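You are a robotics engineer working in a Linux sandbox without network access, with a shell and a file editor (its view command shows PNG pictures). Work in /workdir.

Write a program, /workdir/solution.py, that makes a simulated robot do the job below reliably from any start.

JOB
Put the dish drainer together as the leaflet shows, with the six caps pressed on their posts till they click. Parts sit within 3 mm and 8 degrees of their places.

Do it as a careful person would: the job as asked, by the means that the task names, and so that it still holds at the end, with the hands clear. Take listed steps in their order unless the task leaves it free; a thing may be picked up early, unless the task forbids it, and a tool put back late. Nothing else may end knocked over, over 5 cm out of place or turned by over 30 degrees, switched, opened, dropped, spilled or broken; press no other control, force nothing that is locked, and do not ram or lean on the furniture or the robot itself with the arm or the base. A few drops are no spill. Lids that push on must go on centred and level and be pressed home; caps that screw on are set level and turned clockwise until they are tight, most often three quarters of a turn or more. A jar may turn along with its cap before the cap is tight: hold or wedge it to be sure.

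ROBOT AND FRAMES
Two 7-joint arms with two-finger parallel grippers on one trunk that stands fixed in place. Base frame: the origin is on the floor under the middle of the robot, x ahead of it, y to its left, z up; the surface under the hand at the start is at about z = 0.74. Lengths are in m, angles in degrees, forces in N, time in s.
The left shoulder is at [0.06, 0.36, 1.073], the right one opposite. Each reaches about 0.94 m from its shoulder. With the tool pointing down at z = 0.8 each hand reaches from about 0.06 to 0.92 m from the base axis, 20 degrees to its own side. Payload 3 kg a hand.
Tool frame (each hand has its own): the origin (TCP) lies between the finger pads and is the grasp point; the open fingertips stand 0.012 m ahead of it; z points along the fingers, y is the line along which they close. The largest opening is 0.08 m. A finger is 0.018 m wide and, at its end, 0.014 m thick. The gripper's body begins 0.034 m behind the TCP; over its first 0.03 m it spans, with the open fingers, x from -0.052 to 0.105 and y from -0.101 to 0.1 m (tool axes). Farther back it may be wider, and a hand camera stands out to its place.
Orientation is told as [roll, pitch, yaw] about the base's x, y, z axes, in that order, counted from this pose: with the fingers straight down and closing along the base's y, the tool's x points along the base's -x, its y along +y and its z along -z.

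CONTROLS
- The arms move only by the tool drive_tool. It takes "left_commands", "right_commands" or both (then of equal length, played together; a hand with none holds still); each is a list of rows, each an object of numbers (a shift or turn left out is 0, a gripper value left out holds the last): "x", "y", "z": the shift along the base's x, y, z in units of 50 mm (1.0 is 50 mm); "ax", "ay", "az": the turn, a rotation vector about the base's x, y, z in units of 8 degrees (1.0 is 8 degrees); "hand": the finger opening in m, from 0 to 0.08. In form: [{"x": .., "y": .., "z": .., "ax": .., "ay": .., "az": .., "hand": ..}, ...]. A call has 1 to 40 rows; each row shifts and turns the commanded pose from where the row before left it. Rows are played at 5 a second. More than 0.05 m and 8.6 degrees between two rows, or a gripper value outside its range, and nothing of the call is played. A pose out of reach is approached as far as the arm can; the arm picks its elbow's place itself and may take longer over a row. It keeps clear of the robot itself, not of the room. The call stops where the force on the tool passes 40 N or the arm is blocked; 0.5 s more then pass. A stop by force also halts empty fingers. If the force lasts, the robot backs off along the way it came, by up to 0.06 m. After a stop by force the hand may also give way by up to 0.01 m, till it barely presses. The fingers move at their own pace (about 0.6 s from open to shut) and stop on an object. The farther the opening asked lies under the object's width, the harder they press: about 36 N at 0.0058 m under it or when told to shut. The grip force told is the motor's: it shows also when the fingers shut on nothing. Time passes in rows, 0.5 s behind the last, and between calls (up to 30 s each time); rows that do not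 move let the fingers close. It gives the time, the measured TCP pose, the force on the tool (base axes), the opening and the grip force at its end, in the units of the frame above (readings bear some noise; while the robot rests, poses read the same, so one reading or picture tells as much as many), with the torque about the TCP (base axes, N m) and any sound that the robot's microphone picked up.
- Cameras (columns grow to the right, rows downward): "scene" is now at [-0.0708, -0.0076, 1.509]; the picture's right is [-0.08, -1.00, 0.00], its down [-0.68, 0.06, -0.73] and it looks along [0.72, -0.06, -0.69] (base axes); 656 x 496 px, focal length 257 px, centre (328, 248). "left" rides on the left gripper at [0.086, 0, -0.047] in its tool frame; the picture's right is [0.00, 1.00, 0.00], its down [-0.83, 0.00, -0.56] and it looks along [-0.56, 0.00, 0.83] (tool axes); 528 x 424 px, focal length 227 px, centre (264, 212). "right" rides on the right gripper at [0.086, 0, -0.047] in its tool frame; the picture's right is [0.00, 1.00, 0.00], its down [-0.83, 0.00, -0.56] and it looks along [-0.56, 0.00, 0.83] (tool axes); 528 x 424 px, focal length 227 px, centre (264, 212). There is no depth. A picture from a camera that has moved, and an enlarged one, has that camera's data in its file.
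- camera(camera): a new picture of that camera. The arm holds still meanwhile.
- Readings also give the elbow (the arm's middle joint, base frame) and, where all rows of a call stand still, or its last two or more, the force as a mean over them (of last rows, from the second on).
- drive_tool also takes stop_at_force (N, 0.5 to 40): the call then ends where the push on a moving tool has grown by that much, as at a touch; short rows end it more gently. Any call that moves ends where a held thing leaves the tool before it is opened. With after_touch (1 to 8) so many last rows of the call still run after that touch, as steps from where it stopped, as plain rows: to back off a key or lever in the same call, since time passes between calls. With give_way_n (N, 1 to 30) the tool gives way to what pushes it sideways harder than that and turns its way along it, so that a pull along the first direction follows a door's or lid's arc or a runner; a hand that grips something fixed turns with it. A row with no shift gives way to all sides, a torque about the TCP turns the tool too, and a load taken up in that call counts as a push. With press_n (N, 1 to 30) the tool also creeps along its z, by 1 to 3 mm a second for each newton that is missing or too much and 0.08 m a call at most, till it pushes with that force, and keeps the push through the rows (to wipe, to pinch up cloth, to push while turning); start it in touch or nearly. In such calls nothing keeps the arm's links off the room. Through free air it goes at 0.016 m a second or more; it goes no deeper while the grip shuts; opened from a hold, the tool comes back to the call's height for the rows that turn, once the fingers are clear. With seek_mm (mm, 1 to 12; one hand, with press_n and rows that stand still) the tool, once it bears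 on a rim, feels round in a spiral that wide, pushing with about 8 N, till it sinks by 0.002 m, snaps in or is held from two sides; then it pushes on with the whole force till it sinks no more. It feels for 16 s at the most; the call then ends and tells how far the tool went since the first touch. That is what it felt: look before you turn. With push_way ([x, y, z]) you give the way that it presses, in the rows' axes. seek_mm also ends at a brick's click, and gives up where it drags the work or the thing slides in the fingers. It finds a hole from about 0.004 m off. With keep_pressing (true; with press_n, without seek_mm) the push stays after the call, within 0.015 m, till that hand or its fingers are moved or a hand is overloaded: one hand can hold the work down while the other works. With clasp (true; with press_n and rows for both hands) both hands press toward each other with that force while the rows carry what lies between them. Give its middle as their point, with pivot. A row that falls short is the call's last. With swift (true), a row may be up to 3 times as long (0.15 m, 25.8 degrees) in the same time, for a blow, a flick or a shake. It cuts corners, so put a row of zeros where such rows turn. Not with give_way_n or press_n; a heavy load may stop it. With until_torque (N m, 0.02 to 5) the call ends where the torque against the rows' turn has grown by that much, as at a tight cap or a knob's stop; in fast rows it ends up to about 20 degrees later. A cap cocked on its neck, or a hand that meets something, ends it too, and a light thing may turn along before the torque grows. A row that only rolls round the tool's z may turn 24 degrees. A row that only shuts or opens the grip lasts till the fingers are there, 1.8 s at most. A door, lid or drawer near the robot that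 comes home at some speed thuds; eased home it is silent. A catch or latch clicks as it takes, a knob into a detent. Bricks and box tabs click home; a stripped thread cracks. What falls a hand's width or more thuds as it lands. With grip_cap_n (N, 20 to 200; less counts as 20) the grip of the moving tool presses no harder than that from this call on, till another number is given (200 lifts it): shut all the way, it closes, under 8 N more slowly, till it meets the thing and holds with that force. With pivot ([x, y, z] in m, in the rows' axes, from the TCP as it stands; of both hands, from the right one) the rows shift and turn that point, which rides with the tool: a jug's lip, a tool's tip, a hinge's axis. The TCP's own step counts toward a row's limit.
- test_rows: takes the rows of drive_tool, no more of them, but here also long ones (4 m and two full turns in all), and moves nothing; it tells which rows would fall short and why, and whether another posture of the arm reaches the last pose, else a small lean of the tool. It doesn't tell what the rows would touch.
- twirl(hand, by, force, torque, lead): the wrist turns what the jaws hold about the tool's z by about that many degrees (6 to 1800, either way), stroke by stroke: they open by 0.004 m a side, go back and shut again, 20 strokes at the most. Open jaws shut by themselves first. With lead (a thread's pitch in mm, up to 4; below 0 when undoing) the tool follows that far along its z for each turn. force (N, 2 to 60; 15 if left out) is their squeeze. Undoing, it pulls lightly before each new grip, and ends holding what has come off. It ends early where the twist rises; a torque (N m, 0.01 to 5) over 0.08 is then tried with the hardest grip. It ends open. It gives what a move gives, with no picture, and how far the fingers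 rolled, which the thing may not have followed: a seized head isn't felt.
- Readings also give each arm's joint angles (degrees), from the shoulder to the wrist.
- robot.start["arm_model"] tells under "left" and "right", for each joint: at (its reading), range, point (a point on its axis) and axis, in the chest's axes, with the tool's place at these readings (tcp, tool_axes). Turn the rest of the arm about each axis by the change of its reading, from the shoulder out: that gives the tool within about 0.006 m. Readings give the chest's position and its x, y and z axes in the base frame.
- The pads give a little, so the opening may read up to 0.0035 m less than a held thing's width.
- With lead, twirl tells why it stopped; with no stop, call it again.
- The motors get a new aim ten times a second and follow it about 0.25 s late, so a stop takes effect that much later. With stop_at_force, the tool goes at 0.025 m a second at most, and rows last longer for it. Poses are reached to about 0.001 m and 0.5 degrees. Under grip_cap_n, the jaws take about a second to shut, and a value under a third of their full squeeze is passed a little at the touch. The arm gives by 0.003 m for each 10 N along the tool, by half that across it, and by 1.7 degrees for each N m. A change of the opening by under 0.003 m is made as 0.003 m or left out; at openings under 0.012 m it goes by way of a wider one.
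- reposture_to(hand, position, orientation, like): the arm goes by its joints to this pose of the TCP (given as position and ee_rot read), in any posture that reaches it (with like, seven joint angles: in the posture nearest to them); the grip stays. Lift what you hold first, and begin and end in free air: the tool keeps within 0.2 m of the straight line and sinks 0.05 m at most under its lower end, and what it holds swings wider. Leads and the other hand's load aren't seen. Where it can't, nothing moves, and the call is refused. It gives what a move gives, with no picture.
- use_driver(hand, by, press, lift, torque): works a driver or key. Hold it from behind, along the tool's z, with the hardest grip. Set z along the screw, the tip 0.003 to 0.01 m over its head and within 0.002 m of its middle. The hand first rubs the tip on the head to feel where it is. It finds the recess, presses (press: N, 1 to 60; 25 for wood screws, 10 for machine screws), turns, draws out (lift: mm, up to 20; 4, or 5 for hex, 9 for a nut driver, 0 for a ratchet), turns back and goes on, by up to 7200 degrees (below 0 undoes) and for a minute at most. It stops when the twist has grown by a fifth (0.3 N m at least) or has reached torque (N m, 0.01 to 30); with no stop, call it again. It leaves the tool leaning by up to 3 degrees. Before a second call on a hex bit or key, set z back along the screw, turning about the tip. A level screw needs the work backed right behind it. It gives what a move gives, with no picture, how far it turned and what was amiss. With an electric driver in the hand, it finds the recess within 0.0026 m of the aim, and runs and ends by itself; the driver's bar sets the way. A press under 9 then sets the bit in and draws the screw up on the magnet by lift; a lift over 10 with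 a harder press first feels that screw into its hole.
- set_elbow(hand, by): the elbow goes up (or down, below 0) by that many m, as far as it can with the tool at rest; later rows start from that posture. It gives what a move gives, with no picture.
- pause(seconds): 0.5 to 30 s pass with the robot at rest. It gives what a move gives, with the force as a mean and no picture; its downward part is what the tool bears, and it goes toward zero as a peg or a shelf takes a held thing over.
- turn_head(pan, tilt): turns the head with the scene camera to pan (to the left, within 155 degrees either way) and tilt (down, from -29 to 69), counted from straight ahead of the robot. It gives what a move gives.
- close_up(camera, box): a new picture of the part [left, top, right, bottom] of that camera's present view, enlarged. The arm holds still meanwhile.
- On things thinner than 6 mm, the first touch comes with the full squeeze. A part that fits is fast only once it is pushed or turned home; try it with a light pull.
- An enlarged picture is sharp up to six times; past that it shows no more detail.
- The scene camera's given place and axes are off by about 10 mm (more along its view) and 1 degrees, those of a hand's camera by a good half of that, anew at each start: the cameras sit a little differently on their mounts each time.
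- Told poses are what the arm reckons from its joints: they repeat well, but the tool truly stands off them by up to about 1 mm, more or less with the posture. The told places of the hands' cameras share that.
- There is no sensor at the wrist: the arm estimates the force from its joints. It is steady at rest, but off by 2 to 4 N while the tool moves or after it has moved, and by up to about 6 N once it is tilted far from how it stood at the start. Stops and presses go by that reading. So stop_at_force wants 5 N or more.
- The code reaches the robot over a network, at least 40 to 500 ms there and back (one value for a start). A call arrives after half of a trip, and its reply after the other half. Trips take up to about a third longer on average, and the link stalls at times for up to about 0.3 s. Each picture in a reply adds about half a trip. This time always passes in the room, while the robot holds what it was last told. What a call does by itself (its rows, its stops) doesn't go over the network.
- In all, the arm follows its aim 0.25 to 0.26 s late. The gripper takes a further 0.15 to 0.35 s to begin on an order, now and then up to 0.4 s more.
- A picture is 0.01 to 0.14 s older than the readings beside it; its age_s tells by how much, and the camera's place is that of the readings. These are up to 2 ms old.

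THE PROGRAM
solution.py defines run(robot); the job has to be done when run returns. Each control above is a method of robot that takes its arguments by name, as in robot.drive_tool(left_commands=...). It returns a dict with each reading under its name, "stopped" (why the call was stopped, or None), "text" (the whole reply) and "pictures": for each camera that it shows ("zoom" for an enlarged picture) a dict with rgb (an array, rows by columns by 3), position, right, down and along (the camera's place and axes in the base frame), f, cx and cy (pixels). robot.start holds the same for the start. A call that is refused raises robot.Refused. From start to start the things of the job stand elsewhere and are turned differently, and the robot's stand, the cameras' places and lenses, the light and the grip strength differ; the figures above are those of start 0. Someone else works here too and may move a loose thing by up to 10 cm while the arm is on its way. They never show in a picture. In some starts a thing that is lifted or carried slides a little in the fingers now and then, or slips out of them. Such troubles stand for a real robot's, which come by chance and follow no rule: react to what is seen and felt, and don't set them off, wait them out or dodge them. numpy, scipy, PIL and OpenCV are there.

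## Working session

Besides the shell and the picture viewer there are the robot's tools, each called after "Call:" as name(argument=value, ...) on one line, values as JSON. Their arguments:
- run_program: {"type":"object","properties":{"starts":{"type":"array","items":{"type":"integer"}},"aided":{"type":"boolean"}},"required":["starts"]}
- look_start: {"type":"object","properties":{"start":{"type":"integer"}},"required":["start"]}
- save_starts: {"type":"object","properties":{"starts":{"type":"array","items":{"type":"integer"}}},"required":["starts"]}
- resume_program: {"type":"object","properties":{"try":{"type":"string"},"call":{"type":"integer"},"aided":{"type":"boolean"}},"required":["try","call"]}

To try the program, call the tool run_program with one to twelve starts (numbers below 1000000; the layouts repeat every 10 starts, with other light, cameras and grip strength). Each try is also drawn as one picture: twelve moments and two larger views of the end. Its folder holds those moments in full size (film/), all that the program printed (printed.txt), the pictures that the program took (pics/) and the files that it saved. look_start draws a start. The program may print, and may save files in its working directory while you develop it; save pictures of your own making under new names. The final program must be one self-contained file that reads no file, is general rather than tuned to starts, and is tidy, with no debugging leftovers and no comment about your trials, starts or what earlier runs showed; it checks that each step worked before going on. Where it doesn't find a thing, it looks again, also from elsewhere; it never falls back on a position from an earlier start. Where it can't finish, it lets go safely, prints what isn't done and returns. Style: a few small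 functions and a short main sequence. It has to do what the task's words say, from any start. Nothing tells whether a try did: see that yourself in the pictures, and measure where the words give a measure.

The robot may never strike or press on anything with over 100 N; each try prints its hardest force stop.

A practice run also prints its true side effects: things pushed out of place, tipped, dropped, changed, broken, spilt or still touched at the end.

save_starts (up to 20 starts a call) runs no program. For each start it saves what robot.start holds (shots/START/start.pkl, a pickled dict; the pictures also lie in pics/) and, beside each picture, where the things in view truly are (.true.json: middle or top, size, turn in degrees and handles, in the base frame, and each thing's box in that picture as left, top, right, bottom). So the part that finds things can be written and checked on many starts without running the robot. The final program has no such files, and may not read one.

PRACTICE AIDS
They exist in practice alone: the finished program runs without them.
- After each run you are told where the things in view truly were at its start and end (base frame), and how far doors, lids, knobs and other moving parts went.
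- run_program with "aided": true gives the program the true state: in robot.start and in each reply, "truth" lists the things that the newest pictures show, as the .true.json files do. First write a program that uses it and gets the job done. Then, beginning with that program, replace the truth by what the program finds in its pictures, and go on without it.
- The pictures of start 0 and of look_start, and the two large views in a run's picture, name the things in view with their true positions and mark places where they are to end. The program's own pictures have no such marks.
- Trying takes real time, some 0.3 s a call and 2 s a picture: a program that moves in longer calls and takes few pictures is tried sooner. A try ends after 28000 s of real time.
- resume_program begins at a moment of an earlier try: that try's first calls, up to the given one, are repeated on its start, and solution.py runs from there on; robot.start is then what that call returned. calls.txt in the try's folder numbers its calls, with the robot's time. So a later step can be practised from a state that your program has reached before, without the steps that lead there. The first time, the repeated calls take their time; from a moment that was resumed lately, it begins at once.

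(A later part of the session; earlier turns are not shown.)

```bash
cd /workdir; ls; wc -l src/*.py dev/*.py
```

```text
__pycache__
dev
pics
runs
shots
solution.py
src
start0
  340 src/a_shapes.py
  180 src/b_vision.py
  131 src/c_arm.py
  122 src/d_find.py
  130 src/e_plan.py
   77 src/f_survey.py
  210 src/g_steps.py
    9 src/z_run.py
   34 dev/base.py
   17 dev/dims.py
   11 dev/draw.py
   76 dev/efit.py
   62 dev/hooks.py
   15 dev/m_col.py
   39 dev/m_pan.py
   44 dev/m_parts.py
   17 dev/m_parts2.py
   25 dev/m_rail.py
   10 dev/mont.py
   20 dev/ortho.py
    5 dev/resume.py
   14 dev/show.py
   17 dev/stub.py
   15 dev/t1.py
   36 dev/t2.py
   14 dev/t3.py
   13 dev/t4.py
    8 dev/t5.py
   17 dev/t6.py
 1708 total
```

```bash
cd /workdir; cat src/a_shapes.py src/b_vision.py
```

```text
"""Assembles the dish drainer: rails, caps, hoops, pegs, cutlery holder, divider.

Every part is found by fitting a model of its edges to pictures of the hand cameras. It is
measured again in the fingers just above its place, and once more after it has been let go.
Lengths are in m and angles in degrees; a pose is a 4 x 4 matrix.
"""
from dataclasses import dataclass
from itertools import product

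import cv2
import numpy as np
from numpy.linalg import inv, norm
from scipy.spatial import ConvexHull, cKDTree
from scipy.spatial.transform import Rotation

TABLE = 0.740
TEAL, YELLOW, BROWN, CREAM, PLAIN, WOOD = range(6)
UP = np.array([0.0, 0.0, 1.0])


# ---------------------------------------------------------------- poses

def frame(x=0.0, y=0.0, z=0.0, yaw=0.0, pitch=0.0, roll=0.0):
    pose = np.eye(4)
    pose[:3, :3] = Rotation.from_euler("xyz", [roll, pitch, yaw], degrees=True).as_matrix()
    pose[:3, 3] = x, y, z
    return pose


def hand(x=0.0, y=0.0, z=0.0, yaw=0.0, pitch=0.0, roll=0.0):
    """A tool pose, its angles counted from fingers straight down."""
    return frame(x, y, z, yaw, pitch, roll) @ np.diag([-1.0, 1.0, -1.0, 1.0])


def twist(step):
    """The pose of a shift and a rotation vector in radians."""
    pose = frame(*step[:3])
    pose[:3, :3] = Rotation.from_rotvec(step[3:]).as_matrix()
    return pose


def apply(pose, points):
    return np.asarray(points) @ pose[:3, :3].T + pose[:3, 3]


def raised(pose, height):
    return frame(z=height) @ pose


def heading(pose):
    return np.degrees(np.arctan2(-pose[0, 1], pose[1, 1]))


def angle(a, b):
    return np.degrees(np.arccos(np.clip(a @ b, -1, 1)))


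def unit(vectors):
    return vectors / (norm(vectors, axis=-1, keepdims=True) + 1e-12)


def dot(a, b):
    return (a * b).sum(-1)


def along(corners, spacing):
    """Evenly spread points on a line of straight pieces, and the direction at each."""
    corners = np.asarray(corners, float)
    steps = np.diff(corners, axis=0)
    ends = np.cumsum(norm(steps, axis=1))
    count = max(2, round(ends[-1] / spacing))
    at = (np.arange(count) + 0.5) * ends[-1] / count
    piece = np.searchsorted(ends, at)
    way = unit(steps[piece])
    return corners[piece + 1] - way * (ends[piece] - at)[:, None], way


# ---------------------------------------------------------------- edge models
# A shape is a function that lists the edges seen from an eye point. A row holds a point, the
# edge's direction, the way into the part, whether it is an outline, whether the inner side is
# the brighter one, and the part's colour.

def edge_rows(points, way, inward, outline, bright, colour):
    rows = np.zeros((len(points), 12))
    rows[:, 0:3], rows[:, 3:6], rows[:, 6:9] = points, way, inward
    rows[:, 9], rows[:, 10], rows[:, 11] = outline, bright, colour
    return rows


def placed(rows, pose):
    rows = rows.copy()
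    rows[:, :9] = (rows[:, :9].reshape(-1, 3) @ pose[:3, :3].T).reshape(-1, 9)
    rows[:, :3] += pose[:3, 3]
    return rows


def creases(points, way, normals, inwards, colour):
    """Edges between two faces; a shallow one shows only as an outline."""
    sharp = dot(*normals) < 0.8

    def shape(eye):
        first, second = (dot(normal, unit(eye - points)) > 0.02 for normal in normals)
        outline = first != second
        inward = np.where(first[:, None], *inwards)
        return edge_rows(points, way, inward, outline, 0, colour)[outline | (first & sharp)]
    return shape


def block(corners, colour, spacing=0.005):
    """A convex solid with flat faces."""
    corners = np.asarray(corners, float)
    hull, found = ConvexHull(corners), []
    for face, beside in enumerate(hull.neighbors):
        for other in beside[beside > face]:
            first, second = hull.equations[[face, other], :3]
            ends = corners[np.intersect1d(hull.simplices[face], hull.simplices[other])]
            if first @ second < 0.9999 and norm(ends[1] - ends[0]) > 0.0035:
                into = [unit(np.cross(a, np.cross(a, b))) for a, b in ((first, second), (second, first))]
                found += [(*row, first, second, *into) for row in zip(*along(ends, spacing))]
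    found = np.array(found).transpose(1, 0, 2)
    return creases(found[0], found[1], found[2:4], found[4:6], colour)


def wire(corners, radius, colour, spacing=0.004):
    """The two outlines of a round rod."""
    points, way = along(corners, spacing)

    def shape(eye):
        sight = eye - points
        across = sight - way * dot(sight, way)[:, None]
        shown = norm(across, axis=1) > np.maximum(2 * radius, 0.15 * norm(sight, axis=1))
        near = np.minimum(radius / (norm(across, axis=1, keepdims=True) + 1e-9), 1)
        side = np.cross(way, unit(across)) * np.sqrt(1 - near ** 2)
        outs = (near * unit(across) + sign * side for sign in (1, -1))
        return np.vstack([edge_rows(points + radius * out, way, -out, 1, 0, colour)[shown] for out in outs])
    return shape


def circle(count):
    turn = np.arange(count) * 2 * np.pi / count
    return np.c_[np.cos(turn), np.sin(turn), np.zeros(count)]


def lathe(profile, colour, x=0.0, y=0.0):
    """A turned solid, from (radius, height) pairs that run up its outside."""
    out, shapes = circle(20), []
    rings = [out * r + (x, y, z) for r, z in profile]
    way = np.cross(UP, out)
    for below, ring, above in zip(rings, rings[1:], rings[2:]):
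        into = [unit(above - ring), unit(below - ring)]
        shapes.append(creases(ring, way, [np.cross(way, into[0]), np.cross(into[1], way)], into, colour))
    for (r, low), (same, high) in zip(profile, profile[1:]):
        if r == same:
            shapes.append(wire([(x, y, low), (x, y, high)], r, colour, min(0.004, (high - low) / 5)))
    return joined(*shapes)


def marks(points, way, inward, colour):
    """Edges of a top face that is brighter than what lies beyond them."""
    rows = edge_rows(points, way, inward, 0, 1, colour)
    return lambda eye: rows[unit(eye - points)[:, 2] > 0.2]


def hole(y, z, radius, colour):
    out = circle(12)
    return marks(out * radius + (0, y, z), np.cross(UP, out), out, colour)


def rectangle(half_x, half_y, z, x=0.0, y=0.0, corner=0.0):
    """A closed, anticlockwise line round a rectangle with rounded corners."""
    turns = np.radians(np.add.outer([0, 90, 180, 270], [0, 30, 60, 90] if corner else [45]))
    signs = np.array([(1, 1), (-1, 1), (-1, -1), (1, -1)])[:, None]
    flat = signs * (half_x - corner, half_y - corner) + corner * np.dstack([np.cos(turns), np.sin(turns)])
    flat = flat.reshape(-1, 2) + (x, y)
    return np.c_[np.vstack([flat, flat[:1]]), np.full(len(flat) + 1, z)]


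def brim(line, side, colour):
    """One edge of a wall's top; the top lies inside (1) or outside (-1) the line."""
    points, way = along(line, 0.005)
    return marks(points, way, side * np.cross(UP, way), colour)


def joined(*shapes):
    return lambda eye: np.vstack([shape(eye) for shape in shapes])


def moved(shape, pose):
    back = inv(pose)
    return lambda eye: placed(shape(apply(back, eye)), pose)


def above(shape, height):
    """A shape without its hidden lower end."""
    def cut(eye):
        rows = shape(eye)
        return rows[rows[:, 2] > height]
    return cut


def balls(corners, radius):
    """Spheres along a line: the coarse body of a part, for clearances."""
    points = np.vstack([corners[0], along(corners, max(radius, 0.004))[0], corners[-1]])
    return np.c_[points, np.full(len(points), radius)]


def lip(line, radius, colour):
    """The outline of a tray's rolled rim, except where the wall below it shows."""
    rod = wire(line, radius, colour, 0.008)

    def shape(eye):
        rows = rod(eye)
        out = np.cross(rows[:, 3:6], UP)
        return rows[(dot(rows[:, 6:9], out) < 0) & (dot(unit(eye - rows[:, :3]), out) < 0.3)]
    return shape


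# ---------------------------------------------------------------- the parts
# A part's origin is the middle of its foot, with the axes that it has in the finished drainer:
# x runs from the cup rail back to the plate rails, y along the rails, away from the socket.

RAIL_X = (0.078, 0.0, -0.072)
RAIL_Y, SHOULDER, RAIL_TOP, PAN_FLOOR = 0.039, 0.032, 0.046, 0.007
POSTS = [(x, y) for x in RAIL_X for y in (RAIL_Y + 0.103, RAIL_Y - 0.103)]
HOOP_Y = 0.031 * np.arange(2.5, -3, -1)
PEG_Y = (-0.0687, 0.0, 0.0687)
SOCKET = (0.028, -0.1197)
PAN_RIM = rectangle(0.1038, 0.1585, 0.019, y=-0.001, corner=0.012)
MAT_RIM = rectangle(0.1695, 0.139, 0.0117)


@dataclass(eq=False)
class Kind:
    name: str
    colour: int
    shape: object           # its edges
    body: np.ndarray        # spheres that fill it
    height: float
    period: int             # it looks the same after this turn about z; 0 if it is round
    freedom: tuple          # how far it may stand off a guess: mm along, degrees about x, y, z
    foot: float = TABLE + 0.004     # how high its foot is while it waits to be used
    hidden: float = -1.0    # so much of it is hidden in its stand or its hole
    lead: float = 0.0       # how deep it goes in, from the first touch
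    drop: float = 0.0       # how far above its place it may be let go
    grips: tuple = ()
    outline: object = None  # the edges to search for, where they are others


@dataclass(eq=False)
class Grip:
    pose: np.ndarray        # of the tool, in the part's frame
    width: float
    opening: float
    cost: float = 0.0


def tip_depth(pitch):
    """How far the fingertips reach below the grasp point."""
    return 0.012 * np.cos(np.radians(pitch)) + 0.009 * abs(np.sin(np.radians(pitch)))


def rail_kind(name, colour, holes, radius):
    bores = [(y, radius) for y in holes] + [(y, 0.0048) for y in (-0.103, 0.103)]
    shape = joined(block(list(product((-0.011, 0.011), (-0.115, 0.115), (0, 0.014))), colour, 0.007),
                   *(hole(y, 0.014, r, colour) for y, r in bores))
    body = np.vstack([balls([(x, -0.108, 0.007), (x, 0.108, 0.007)], 0.007) for x in (-0.004, 0.004)])
    grips = [Grip(hand(0, y, 0.0025 + tip_depth(pitch), -90, pitch), 0.022, 0.038, abs(y - 0.025) * 50)
             for y in (0.025, 0.012, 0.038) for pitch in (0, 10, -10, 20)]
    return Kind(name, colour, shape, body, 0.014, 180, (5, 5, 2, 0, 0, 3), lead=0.024, grips=grips)


def cap_kind():
    shape = lathe([(0, 0), (0.009, 0), (0.009, 0.013), (0.007, 0.016), (0, 0.016)], TEAL)
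    grips = [Grip(hand(0, 0, 0.003 + tip_depth(pitch), 0, pitch), 0.018, 0.032) for pitch in range(-24, 37, 6)]
    return Kind("cap", TEAL, shape, np.array([(0, 0, 0.008, 0.009)]), 0.016, 0, (5, 5, 3, 0, 0, 0),
                lead=0.010, grips=grips)


def hoop_kind():
    bend = np.radians(np.linspace(0, 90, 10))
    half = [(0.039, 0, 0.018)] + [(0.0175 + 0.0215 * np.cos(a), 0, 0.067 + 0.0215 * np.sin(a)) for a in bend]
    line = half + [(-x, y, z) for x, y, z in half[::-1]]
    collar = [(0, 0.012), (0.006, 0.012), (0.006, 0.015), (0.0045, 0.0165)]
    shape = joined(wire(line, 0.0035, TEAL), *(lathe(collar, TEAL, x) for x in (-0.039, 0.039)))
    body = np.vstack([balls(line, 0.0035)] + [balls([(x, 0, 0.003), (x, 0, 0.014)], 0.003) for x in (-0.039, 0.039)])
    grips = [Grip(frame(z=0.0885, roll=roll) @ hand(pitch=pitch), 0.007, 0.024)
             for roll in range(-28, 29, 7) for pitch in range(-21, 22, 7)]
    return Kind("hoop", TEAL, shape, body, 0.092, 180, (5, 5, 1, 2, 0.3, 3), TABLE + 0.005, 0.0115, 0.012, grips=grips)


def peg_kind():
    shape = lathe([(0, 0.012), (0.0075, 0.012), (0.0075, 0.11), (0.0045, 0.113), (0, 0.113)], YELLOW)
    grips = [Grip(hand(0, 0, 0.098, 0, pitch), 0.015, 0.03) for pitch in range(-30, 31, 6)]
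    return Kind("peg", YELLOW, shape, balls([(0, 0, 0.0075), (0, 0, 0.1055)], 0.0075), 0.113, 0, (5, 5, 1, 2, 2, 0),
                TABLE + 0.005, 0.0115, 0.012, grips=grips)


def holder_kind():
    shape = joined(block(np.vstack([rectangle(0.044, 0.027, z, corner=0.004)[1:] for z in (0, 0.085)]), TEAL),
                   brim(rectangle(0.0415, 0.0245, 0.085, corner=0.002), -1, TEAL))
    body = np.vstack([balls(rectangle(0.041, 0.024, z), 0.003) for z in np.linspace(0.003, 0.082, 8)])
    grips = [Grip(hand(0, 0, z, 0, pitch), 0.054, 0.072, (z - 0.078) * 100)
             for z in (0.078, 0.083) for pitch in range(-35, 36, 7)]
    grips += [Grip(hand(0.0427, 0, 0.079, yaw, pitch), 0.003, 0.016, 2)
              for yaw in (-90, 90) for pitch in range(-28, 29, 7)]
    return Kind("holder", TEAL, shape, body, 0.085, 180, (5, 5, 1, 0, 0, 5), lead=0.020, drop=0.012, grips=grips)


def divider_kind():
    face = [(0.023, 0), (0.023, 0.085), (0.014, 0.101)]
    shape = block([(x, side * y, z) for x in (-0.002, 0.002) for side in (-1, 1) for y, z in face], CREAM, 0.003)
    body = np.vstack([balls([(0, y, 0.002), (0, y, 0.099 if abs(y) < 0.02 else 0.085)], 0.002)
                      for y in (-0.021, -0.011, 0, 0.011, 0.021)])
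    grips = [Grip(hand(0, 0, 0.082, 0, pitch), 0.046, 0.062) for pitch in range(-35, 36, 7)]
    return Kind("divider", CREAM, shape, body, 0.101, 180, (5, 5, 1, 1, 2, 3), hidden=0.022, lead=0.082, drop=0.03,
                grips=grips)


def pin(x, y, foot):
    return lathe([(0.0045, foot), (0.0045, 0.0545), (0.003, 0.056), (0, 0.056)], CREAM, x, y)


def post(x, y):
    return joined(lathe([(0, 0.007), (0.009, 0.007), (0.009, 0.032), (0.0045, 0.032)], CREAM, x, y), pin(x, y, 0.033))


def pan_kind():
    socket = joined(brim(rectangle(0.0448, 0.0277, 0.0272, *SOCKET), -1, CREAM),
                    brim(rectangle(0.048, 0.0309, 0.0272, *SOCKET, corner=0.003), 1, CREAM))
    body = np.vstack([balls(PAN_RIM, 0.002), balls(rectangle(0.046, 0.029, 0.025, *SOCKET), 0.002)]
                     + [balls([(x, y, 0.012), (x, y, 0.024)], 0.009) for x, y in POSTS]
                     + [balls([(x, y, 0.034), (x, y, 0.0515)], 0.0045) for x, y in POSTS])
    return Kind("pan", CREAM, joined(socket, *(post(x, y) for x, y in POSTS)), body, 0.02, 360, (5, 5, 1, 0, 0, 3),
                TABLE, outline=lip(PAN_RIM, 0.002, PLAIN))


PLATE_RAIL = rail_kind("plate rail", YELLOW, HOOP_Y, 0.0034)
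CUP_RAIL = rail_kind("cup rail", BROWN, PEG_Y, 0.0047)
CAP, HOOP, PEG, HOLDER, DIVIDER, PAN = cap_kind(), hoop_kind(), peg_kind(), holder_kind(), divider_kind(), pan_kind()
MAT = Kind("mat", PLAIN, lip(MAT_RIM, 0.001, PLAIN), balls(MAT_RIM, 0.002), 0.013, 180, (5, 5, 0, 0, 0, 3), TABLE)


# ---------------------------------------------------------------- seeing

def ramp(value, low, high):
    return np.clip((value - low) / (high - low), 0, 1)


def colour_maps(rgb):
    """How well each pixel matches each of the six colours."""
    red, green, blue = np.log(rgb + 4).transpose(2, 0, 1)
    warm, gold = red - green, green - blue
    wood = ramp(warm + gold, 0.45, 0.7)
    return np.stack([
        ramp(warm, -0.15, -0.4),
        ramp(gold - warm, 0.17, 0.33) * ramp(warm, 0.0, 0.1) * ramp(gold, 0.35, 0.5) * ramp(green, 3.2, 3.8),
        ramp(gold - warm, 0.09, 0.0) * ramp(warm, 0.16, 0.3) * ramp(green, 2.7, 3.3),
        ramp(warm, 0.3, 0.2) * ramp(warm, -0.2, -0.1) * ramp(gold, 0.55, 0.4) * ramp(green + 2 * gold, 4.5, 4.9),
        1 - wood, wood])


class View:
    """A picture of a hand camera, with the pose of the tool when it was taken."""

    def __init__(self, picture, arm):
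        told = frame(*picture["position"])
        axes = np.column_stack([picture[axis] for axis in ("right", "down", "along")])
        told[:3, :3] = Rotation.from_matrix(axes).as_matrix()
        self.arm, self.tool = arm, told @ inv(MOUNT)
        self.focal, self.centre = picture["f"], np.array([picture["cx"], picture["cy"]])
        self.rgb = cv2.GaussianBlur(picture["rgb"].astype(np.float32), (0, 0), 0.7)
        self.colours = colour_maps(self.rgb)
        self.size = np.array(self.rgb.shape[1::-1])
        self.clear = np.ones(self.rgb.shape[:2], np.uint8)
        for box in finger_boxes(arm.width + 0.002):
            corners = self.pixels(apply(self.tool, np.maximum(list(product(*box.T)), (0.004, -1, -1))))
            cv2.fillConvexPoly(self.clear, cv2.convexHull(corners.astype(np.int32)), 0)

    @property
    def camera(self):
        return self.tool @ self.arm.mount

    def pixels(self, points):
        local = apply(inv(self.camera), points)
        return self.centre + self.focal * local[..., :2] / np.maximum(local[..., 2:], 0.005)

    def cells(self, pixels):
        """Row and column of these pixels, and whether each is in the picture and off the fingers."""
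        column, row = np.moveaxis(np.clip(pixels, 0, self.size - 1).astype(int), -1, 0)
        return row, column, ((pixels > 2) & (pixels < self.size - 2)).all(-1) & (self.clear[row, column] > 0)

    def colour_at(self, points, colour):
        row, column, seen = self.cells(self.pixels(points))
        return self.colours[colour, row, column] * seen, seen

    def edges_of(self, shape, pose):
        return moved(shape, pose)(self.camera[:3, 3])

    def trace(self, rows, reach):
        """Looks across each model edge for the real one, about `reach` far.

        Gives the model points in view, for each the plane through the camera and the edge found
        (its normal, in camera axes), and how sure each find is.
        """
        rows = rows[self.cells(self.pixels(rows[:, :3]))[2]]
        points = rows[:, :3]
        if not len(rows):
            return points, points, np.zeros(0)
        start = self.pixels(points)
        way = unit(self.pixels(points + 1e-4 * rows[:, 3:6]) - start)
        across = way[:, ::-1] * (-1, 1)
        across *= np.where(dot(across, self.pixels(points + 1e-4 * rows[:, 6:9]) - start) < 0, -1, 1)[:, None]
        spread = np.clip(reach * self.focal / apply(inv(self.camera), points)[:, 2], 1.2, 30)
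        steps = np.arange(-round(2.4 * spread.max()) - 4, round(2.4 * spread.max()) + 5) / 2
        line = start[:, None] + steps[:, None] * across[:, None]
        strip = sum(cv2.remap(self.rgb, (line + side * way[:, None] - 0.5).astype(np.float32), None,
                              cv2.INTER_LINEAR, borderMode=cv2.BORDER_REPLICATE) for side in (-1, 0, 1)) / 3
        row, column, seen = self.cells(line)
        match = self.colours[rows[:, 11:].astype(int), row, column]
        change = (strip[:, 2:] - strip[:, :-2])[:, 2:-2]
        slope, inside, outside = norm(change, axis=2), match[:, 6:], match[:, :-6]
        sure = (0.1 + 0.9 * inside) * ramp(slope, 2, 7) * seen[:, 3:-3]
        sure *= np.where((rows[:, 10:11] > 0) & (change.sum(2) < 0), 0, 1)
        sure[:, 1:-1] *= (slope[:, 1:-1] >= slope[:, 2:]) & (slope[:, 1:-1] > slope[:, :-2])
        sure[:, [0, -1]] = 0
        merit = sure * np.sqrt(slope) * (1 - 0.75 * rows[:, 9:10] * outside)
        merit *= np.exp(-0.5 * (steps[3:-3] / spread[:, None]) ** 2)
        each, best = np.arange(len(rows)), merit.argmax(1).clip(1, merit.shape[1] - 2)
        before, peak, after = (slope[each, best + k] for k in (-1, 0, 1))
        offset = steps[3:-3][best] + np.clip(0.25 * (before - after) / np.minimum(before - 2 * peak + after, -1e-6), -1, 1)
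        found = (start + offset[:, None] * across - self.centre) / self.focal
        return points, unit(np.c_[across, -dot(across, found)]), sure[each, best]


def misses(view, points, planes):
    """How far model points lie off their edges, and the size of a pixel at each."""
    local = apply(inv(view.camera), points)
    return dot(local, planes), local[:, 2] / view.focal


def weights(miss, pixel, sure, reach):
    return sure / (1 + (miss / np.maximum(0.35 * reach, 0.5 * pixel)) ** 2) ** 2 / (0.0002 ** 2 + pixel ** 2)


def leverage(view, points, planes, pivot):
    """How the misses grow with a twist of the points in the frame `pivot`."""
    normals = planes @ (inv(pivot) @ view.camera)[:3, :3].T
    return np.c_[normals, np.cross(apply(inv(pivot), points), normals)]


def prior(freedom):
    """Weights for six spreads: three shifts in mm, three turns in degrees."""
    return (np.maximum(freedom, 1e-4) * np.repeat([0.001, np.pi / 180], 3)) ** -2.0


def support(views, shape, pose):
    """The share of a shape's edges in view that the pictures bear out."""
    hits = []
    for view in views:
        points, planes, sure = view.trace(view.edges_of(shape, pose), 0.0008)
        miss, pixel = misses(view, points, planes)
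        hits += list(sure * (abs(miss) < np.maximum(0.0005, 0.8 * pixel)))
    return sum(hits) / (len(hits) + 6)


def fit(views, shape, pose, freedom, pivot=None, reach=0.003):
    """Moves a pose, as far as its freedom in the frame `pivot` lets it, onto the edges seen."""
    pivot = frame(*pose[:3, 3]) if pivot is None else pivot
    local, stiffness, total = inv(pivot) @ pose, prior(freedom), np.zeros(6)
    for now in np.geomspace(reach, 0.0006, 6):
        start = pose
        traces = [(view, *view.trace(view.edges_of(shape, pose), now)) for view in views]
        for _ in range(3):
            matrix, pull = np.diag(stiffness), stiffness * total
            for view, points, planes, sure in traces:
                points = apply(pose @ inv(start), points)
                miss, pixel = misses(view, points, planes)
                lever = leverage(view, points, planes, pivot)
                weighted = lever.T * weights(miss, pixel, sure, now)
                matrix, pull = matrix + weighted @ lever, pull + weighted @ miss
            total = total - np.linalg.solve(matrix, pull)
            pose = pivot @ twist(total) @ local
    return pose, support(views, shape, pose)


def scores(views, shape, pose, shifts, margin):
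    """Two scores for each shift of a pose, from the pixels `margin` to both sides of its edges.

    The first tells whether the part's colour ends at its outline, the second whether the
    picture changes across all of its edges.
    """
    total, count = 0.0, 0.0
    for view in views:
        rows = view.edges_of(shape, pose)
        rows = rows[np.linspace(0, len(rows) - 1, min(len(rows), 120)).astype(int)]
        sight = rows[:, :3] - view.camera[:3, 3]
        step = unit(np.cross(rows[:, 3:6], sight))
        step *= (np.sign(dot(step, rows[:, 6:9])) * np.maximum(margin, 1.2 * norm(sight, axis=1) / view.focal))[:, None]
        inner, outer = (view.cells(view.pixels(rows[:, :3] + side * step + shifts[:, None])) for side in (1, -1))
        inside, outside = (view.colours[rows[:, 11].astype(int), row, column] for row, column, _ in (inner, outer))
        change = norm(view.rgb[inner[:2]] - view.rgb[outer[:2]], axis=-1)
        counted = np.array([rows[:, 9], np.ones(len(rows))])[:, None]
        used = counted * (inner[2] & outer[2])
        total = total + (used * [inside - 0.8 * outside - 0.2, inside * ramp(change, 3, 30)]).sum(2)
        count = count + np.maximum(used.sum(2), 0.5 * counted.sum(2)) + 1
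    return total / count


def grid(half, step):
    ticks = step * np.arange(-round(half / step), round(half / step) + 1)
    return np.array([(x, y, 0) for x in ticks for y in ticks])


def search(views, shape, poses, shifts, margin):
    """The best shift of each pose, as (score, pose), best first."""
    found = []
    for pose in poses:
        score = (0.6, 0.4) @ scores(views, shape, pose, shifts, margin)
        found.append((score.max(), frame(*shifts[score.argmax()]) @ pose))
    return sorted(found, key=lambda entry: -entry[0])
```

```bash
cd /workdir; cat src/c_arm.py src/d_find.py
```

```text
# ---------------------------------------------------------------- the arms

MOUNT = frame(0.0857, 0, -0.0476, pitch=-34.26) @ frame(yaw=90)
PALM = np.array([((-0.022, -0.102, -0.060), (0.022, 0.102, -0.034)),
                 ((-0.032, -0.102, -0.100), (0.032, 0.102, -0.060)),
                 ((-0.052, -0.018, -0.085), (-0.020, 0.018, -0.038)),
                 ((0.020, -0.020, -0.110), (0.100, 0.020, -0.060)),
                 ((0.066, -0.021, -0.075), (0.105, 0.021, -0.034)),
                 ((-0.050, -0.050, -0.260), (0.050, 0.050, -0.100))])
FINGER = np.array([((-0.009, 0.000, -0.007), (0.009, 0.0155, 0.012)),
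                   ((-0.011, 0.006, -0.017), (0.011, 0.022, -0.007)),
                   ((-0.012, 0.010, -0.036), (0.012, 0.029, -0.017))])
PALM_CORNERS = np.array([corner for box in PALM for corner in product(*box.T)])


class Trouble(Exception):
    """A step did not go as planned."""


def finger_boxes(opening):
    boxes = FINGER + (0, opening / 2, 0)
    return np.vstack([boxes, np.sort(boxes * (1, -1, 1), axis=1)])


def step_between(start, end):
    """The shift and the rotation vector, in degrees, from one pose to another."""
    return end[:3, 3] - start[:3, 3], Rotation.from_matrix(end[:3, :3] @ start[:3, :3].T).as_rotvec(degrees=True)


def between(start, end, share):
    shift, turn = step_between(start, end)
    pose = frame(*start[:3, 3] + share * shift)
    pose[:3, :3] = Rotation.from_rotvec(share * turn, degrees=True).as_matrix() @ start[:3, :3]
    return pose


def distance(a, b):
    return norm(a[:3, 3] - b[:3, 3])


class Arm:
    """One arm: its readings, its commanded pose (`aim`), its camera and what it holds."""

    def __init__(self, robot, name, side):
        self.robot, self.name, self.side = robot, name, side
        self.shoulder = np.array([0.06, 0.36 * side, 1.073])
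        self.home = hand(0.40, 0.42 * side, 1.02)
        self.mount, self.bias, self.wall = MOUNT, np.zeros(3), -1.0
        self.load = self.grip = self.hold = None
        self.note(robot.start)
        self.aim, self.opening = self.pose, 0.08

    def note(self, reply):
        roll, pitch, yaw = reply[f"{self.name}_ee_rot"]
        self.pose = hand(*reply[f"{self.name}_position"] + self.bias, yaw, pitch, roll)
        self.width, self.text = reply[f"{self.name}_width"], reply["text"]

    def drive(self, *poses, pace=0.04, **options):
        """Moves through these poses, `pace` m a row. True if it got to the last."""
        rows, last = [], self.aim
        for pose in poses:
            shift, turn = step_between(last, pose)
            count = int(max(norm(shift) / pace, norm(turn) / 7.5)) + 1
            values = np.r_[shift / 0.05, turn / 8] / count
            rows += [dict(zip(("x", "y", "z", "ax", "ay", "az"), values.tolist()), hand=self.opening)] * count
            last = pose
        rows.append({"hand": self.opening})
        for first in range(0, len(rows), 40):
            reply = self.robot.drive_tool(**{f"{self.name}_commands": rows[first:first + 40]}, **options)
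            self.note(reply)
            if reply["stopped"]:
                self.aim = self.pose
                return False
        self.aim = last
        return True

    def fingers(self, opening):
        self.opening = opening
        self.drive(self.aim, self.aim)

    def holding(self):
        return self.load is not None and self.width > max(0.0012, self.grip.width - 0.005)

    def look(self, points=None):
        """A picture, enlarged around the points if any are given. It also tells where the tool is."""
        if points is None:
            picture = self.robot.camera(camera=self.name)["pictures"][self.name]
        else:
            whole = self.robot.start["pictures"][self.name]
            size = np.array(whole["rgb"].shape[1::-1])
            local = apply(inv(self.pose @ self.mount), points[:, :3])
            pixels = np.clip(size / 2 + whole["f"] * local[:, :2] / np.maximum(local[:, 2:], 0.01), 0, size)
            half = size / 2 * np.clip(((np.ptp(pixels, axis=0) + 70) / size).max(), 0.3, 1)
            centre = np.clip((pixels.min(0) + pixels.max(0)) / 2, half, size - half)
            box = np.r_[centre - half, centre + half].round().astype(int).tolist()
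            picture = self.robot.close_up(camera=self.name, box=box)["pictures"]["zoom"]
        view = View(picture, self)
        self.bias = self.bias + view.tool[:3, 3] - self.pose[:3, 3]
        self.pose = view.tool
        self.aim = between(self.aim, self.pose, 0.4 if distance(self.aim, self.pose) < 0.002 else 1.0)
        return view

    def wrist(self, pose):
        """Where the wrist's middle is, with the arm stretched toward this tool pose."""
        flange = apply(pose, (0, 0, -0.207))
        back = self.shoulder - flange
        return flange + 0.088 * unit(back - pose[:3, 2] * (back @ pose[:3, 2]))

    def spare_reach(self, pose):
        return 0.7194 - norm(self.wrist(pose) - self.shoulder)

    def wound(self, pose):
        """The angle of the last joint at this tool pose; it can go from -209 to 119."""
        x, y, _ = self.wrist(pose) - self.shoulder
        return (self.side * (heading(pose) - np.degrees(np.arctan2(y, x))) + 225) % 360 - 225

    def reaches(self, pose, spare=0.006):
        return self.spare_reach(pose) > spare and -188 < self.wound(pose) < 98

    def room(self, pose, opening, obstacles):
        """The least gap between the hand at this pose and the table, the wall or the spheres given."""
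        local = apply(inv(pose), obstacles[:, :3])
        near = norm(local - (0, 0, -0.06), axis=1) < 0.17
        boxes, points = np.vstack([PALM, finger_boxes(opening)]), local[near, None]
        outside = np.maximum(np.maximum(boxes[:, 0] - points, points - boxes[:, 1]), 0)
        wrist, (_, right, low) = self.wrist(pose), apply(pose, PALM_CORNERS).min(0)
        return min((norm(outside, axis=2) - obstacles[near, 3:]).min(initial=0.03),
                   (norm(obstacles[:, :3] - wrist, axis=1) - obstacles[:, 3]).min() - 0.07,
                   low - TABLE - 0.006, right - self.wall, wrist[1] - 0.08 - self.wall)


# ---------------------------------------------------------------- finding parts

@dataclass(eq=False)
class Part:
    kind: Kind
    pose: np.ndarray
    place: np.ndarray = None    # its pose in the pan's frame, once it is put in

    @property
    def shape(self):
        return above(self.kind.shape, self.kind.hidden)

    @property
    def middle(self):
        return apply(self.pose, (0, 0, self.kind.height / 2))

    @property
    def body(self):
        return body_at(self.kind, self.pose)


def body_at(kind, pose):
    return np.c_[apply(pose, kind.body[:, :3]), kind.body[:, 3]]


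def gap(body, other):
    """The least gap between two sets of spheres."""
    apart, nearest = cKDTree(other[:, :3]).query(body[:, :3], k=[1, 2, 3, 4][:len(other)])
    return (apart - other[nearest, 3] - body[:, 3:]).min()


def outline_of(kind):
    return kind.outline or above(kind.shape, kind.hidden)


def margin_of(kind):
    return 0.007 if kind in (PAN, MAT) else 0.0025


def snap(views, shape, pose, freedom):
    """Like `fit`, for a pose that may be so far off that wrong edges lie nearer."""
    poses = [pose @ frame(yaw=yaw) for yaw in ((0, -0.7, 0.7) if freedom[5] else (0,))]
    return fit(views, shape, search(views, shape, poses, grid(0.004, 0.001), 0.001)[0][1], freedom, reach=0.002)


def settle(views, kind, pose):
    """A rough pose made exact, and how well the pictures bear it out, from 0 to 1."""
    pose = fit(views, outline_of(kind), pose, kind.freedom, reach=1.2 * margin_of(kind))[0]
    pose, edges = snap(views, above(kind.shape, kind.hidden), pose, kind.freedom)
    colour = scores(views, outline_of(kind), pose, np.zeros((1, 3)), margin_of(kind))[0, 0]
    return pose, np.sqrt(edges * max(colour, 0) / 0.8)


def guesses(views, kind, spots, attitude):
    """Rough poses with their scores: the best in each small tile that has the right colour."""
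    core = kind.body[kind.body[:, 2] > kind.hidden, :3] * (0.97, 0.97, 1)
    core = apply(attitude, core[np.linspace(0, len(core) - 1, min(len(core), 12)).astype(int)])
    match, seen = np.sum([view.colour_at(spots[:, None] + core, kind.colour) for view in views], axis=(0, 3))
    spots = spots[match > 0.5 * np.maximum(seen, 0.5 * len(core))]
    tiles, found = np.round(spots / (8 * margin_of(kind))), []
    for tile in np.unique(tiles, axis=0):
        inside = spots[(tiles == tile).all(1)]
        found += search(views, outline_of(kind), [frame(*inside[0]) @ attitude], inside - inside[0], margin_of(kind))
    return found


def find(views, kind, centre, half, yaws, count=1, others=()):
    """Up to `count` parts of a kind within `half` of a point, apart from the others given."""
    spots = grid(half, 1.2 * margin_of(kind)) + (*centre[:2], 0)
    rough = [guess for yaw in yaws for guess in guesses(views, kind, spots, frame(z=kind.foot, yaw=yaw))]
    tried, fitted = [], []
    for score, pose in sorted(rough, key=lambda guess: -guess[0]):
        if score > 0.2 and len(tried) < 3 * count + 3 and all(distance(pose, other) > 5 * margin_of(kind) for other in tried):
            tried.append(pose)
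            fitted.append(settle(views, kind, pose))
    found = []
    for pose, sure in sorted(fitted, key=lambda entry: -entry[1]):
        if sure > 0.35 and all(gap(body_at(kind, pose), other.body) > -0.002 for other in [*found, *others]):
            found.append(Part(kind, pose))
    return found[:count]


def near_guess(views, kind, pose, half=0.012):
    """Like `settle`, for a pose that may be some millimetres and degrees off."""
    poses = [pose @ frame(yaw=yaw) for yaw in ((0, -3, 3) if kind.period else (0,))]
    return settle(views, kind, search(views, outline_of(kind), poses, grid(half, 0.0015), margin_of(kind))[0][1])


def adjust(arm, parts, sightings):
    """Moves the camera's mount and the parts until all edges seen agree."""
    damping = np.concatenate([prior((5, 5, 5, 1, 1, 1))] + [prior(part.kind.freedom) for part in parts])
    for reach in np.geomspace(0.02, 0.0006, 8):
        matrix, pull = np.diag(damping), np.zeros(len(damping))
        for view, number, local, planes, sure in sightings:
            points = apply(parts[number].pose, local)
            miss, pixel = misses(view, points, planes)
            lever = np.zeros((len(points), len(parts) + 1, 6))
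            lever[:, 0] = -leverage(view, points, planes, view.camera)
            lever[:, number + 1] = leverage(view, points, planes, parts[number].pose)
            lever = lever.reshape(len(points), -1)
            weighted = lever.T * weights(miss, pixel, sure, reach)
            matrix, pull = matrix + weighted @ lever, pull + weighted @ miss
        steps = -np.linalg.solve(matrix, pull).reshape(-1, 6)
        arm.mount = arm.mount @ twist(steps[0])
        for part, step in zip(parts, steps[1:]):
            part.pose = part.pose @ twist(step)


def calibrate(arm, views, parts):
    """Finds how the camera sits on the hand from views of the same parts from several sides."""
    for half in (0.015, 0.003):
        sightings = []
        for view, (number, part) in product(views, enumerate(parts)):
            pose, sure = near_guess([view], part.kind, part.pose, half)
            if sure > 0.4:
                points, planes, each = view.trace(view.edges_of(part.shape, pose), 0.0008)
                sightings.append((view, number, apply(inv(pose), points), planes, each))
        adjust(arm, parts, sightings)
    if np.mean([support(views, part.shape, part.pose) for part in parts]) < 0.4:
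        raise Trouble(f"the {arm.name} camera's pictures do not agree")
```

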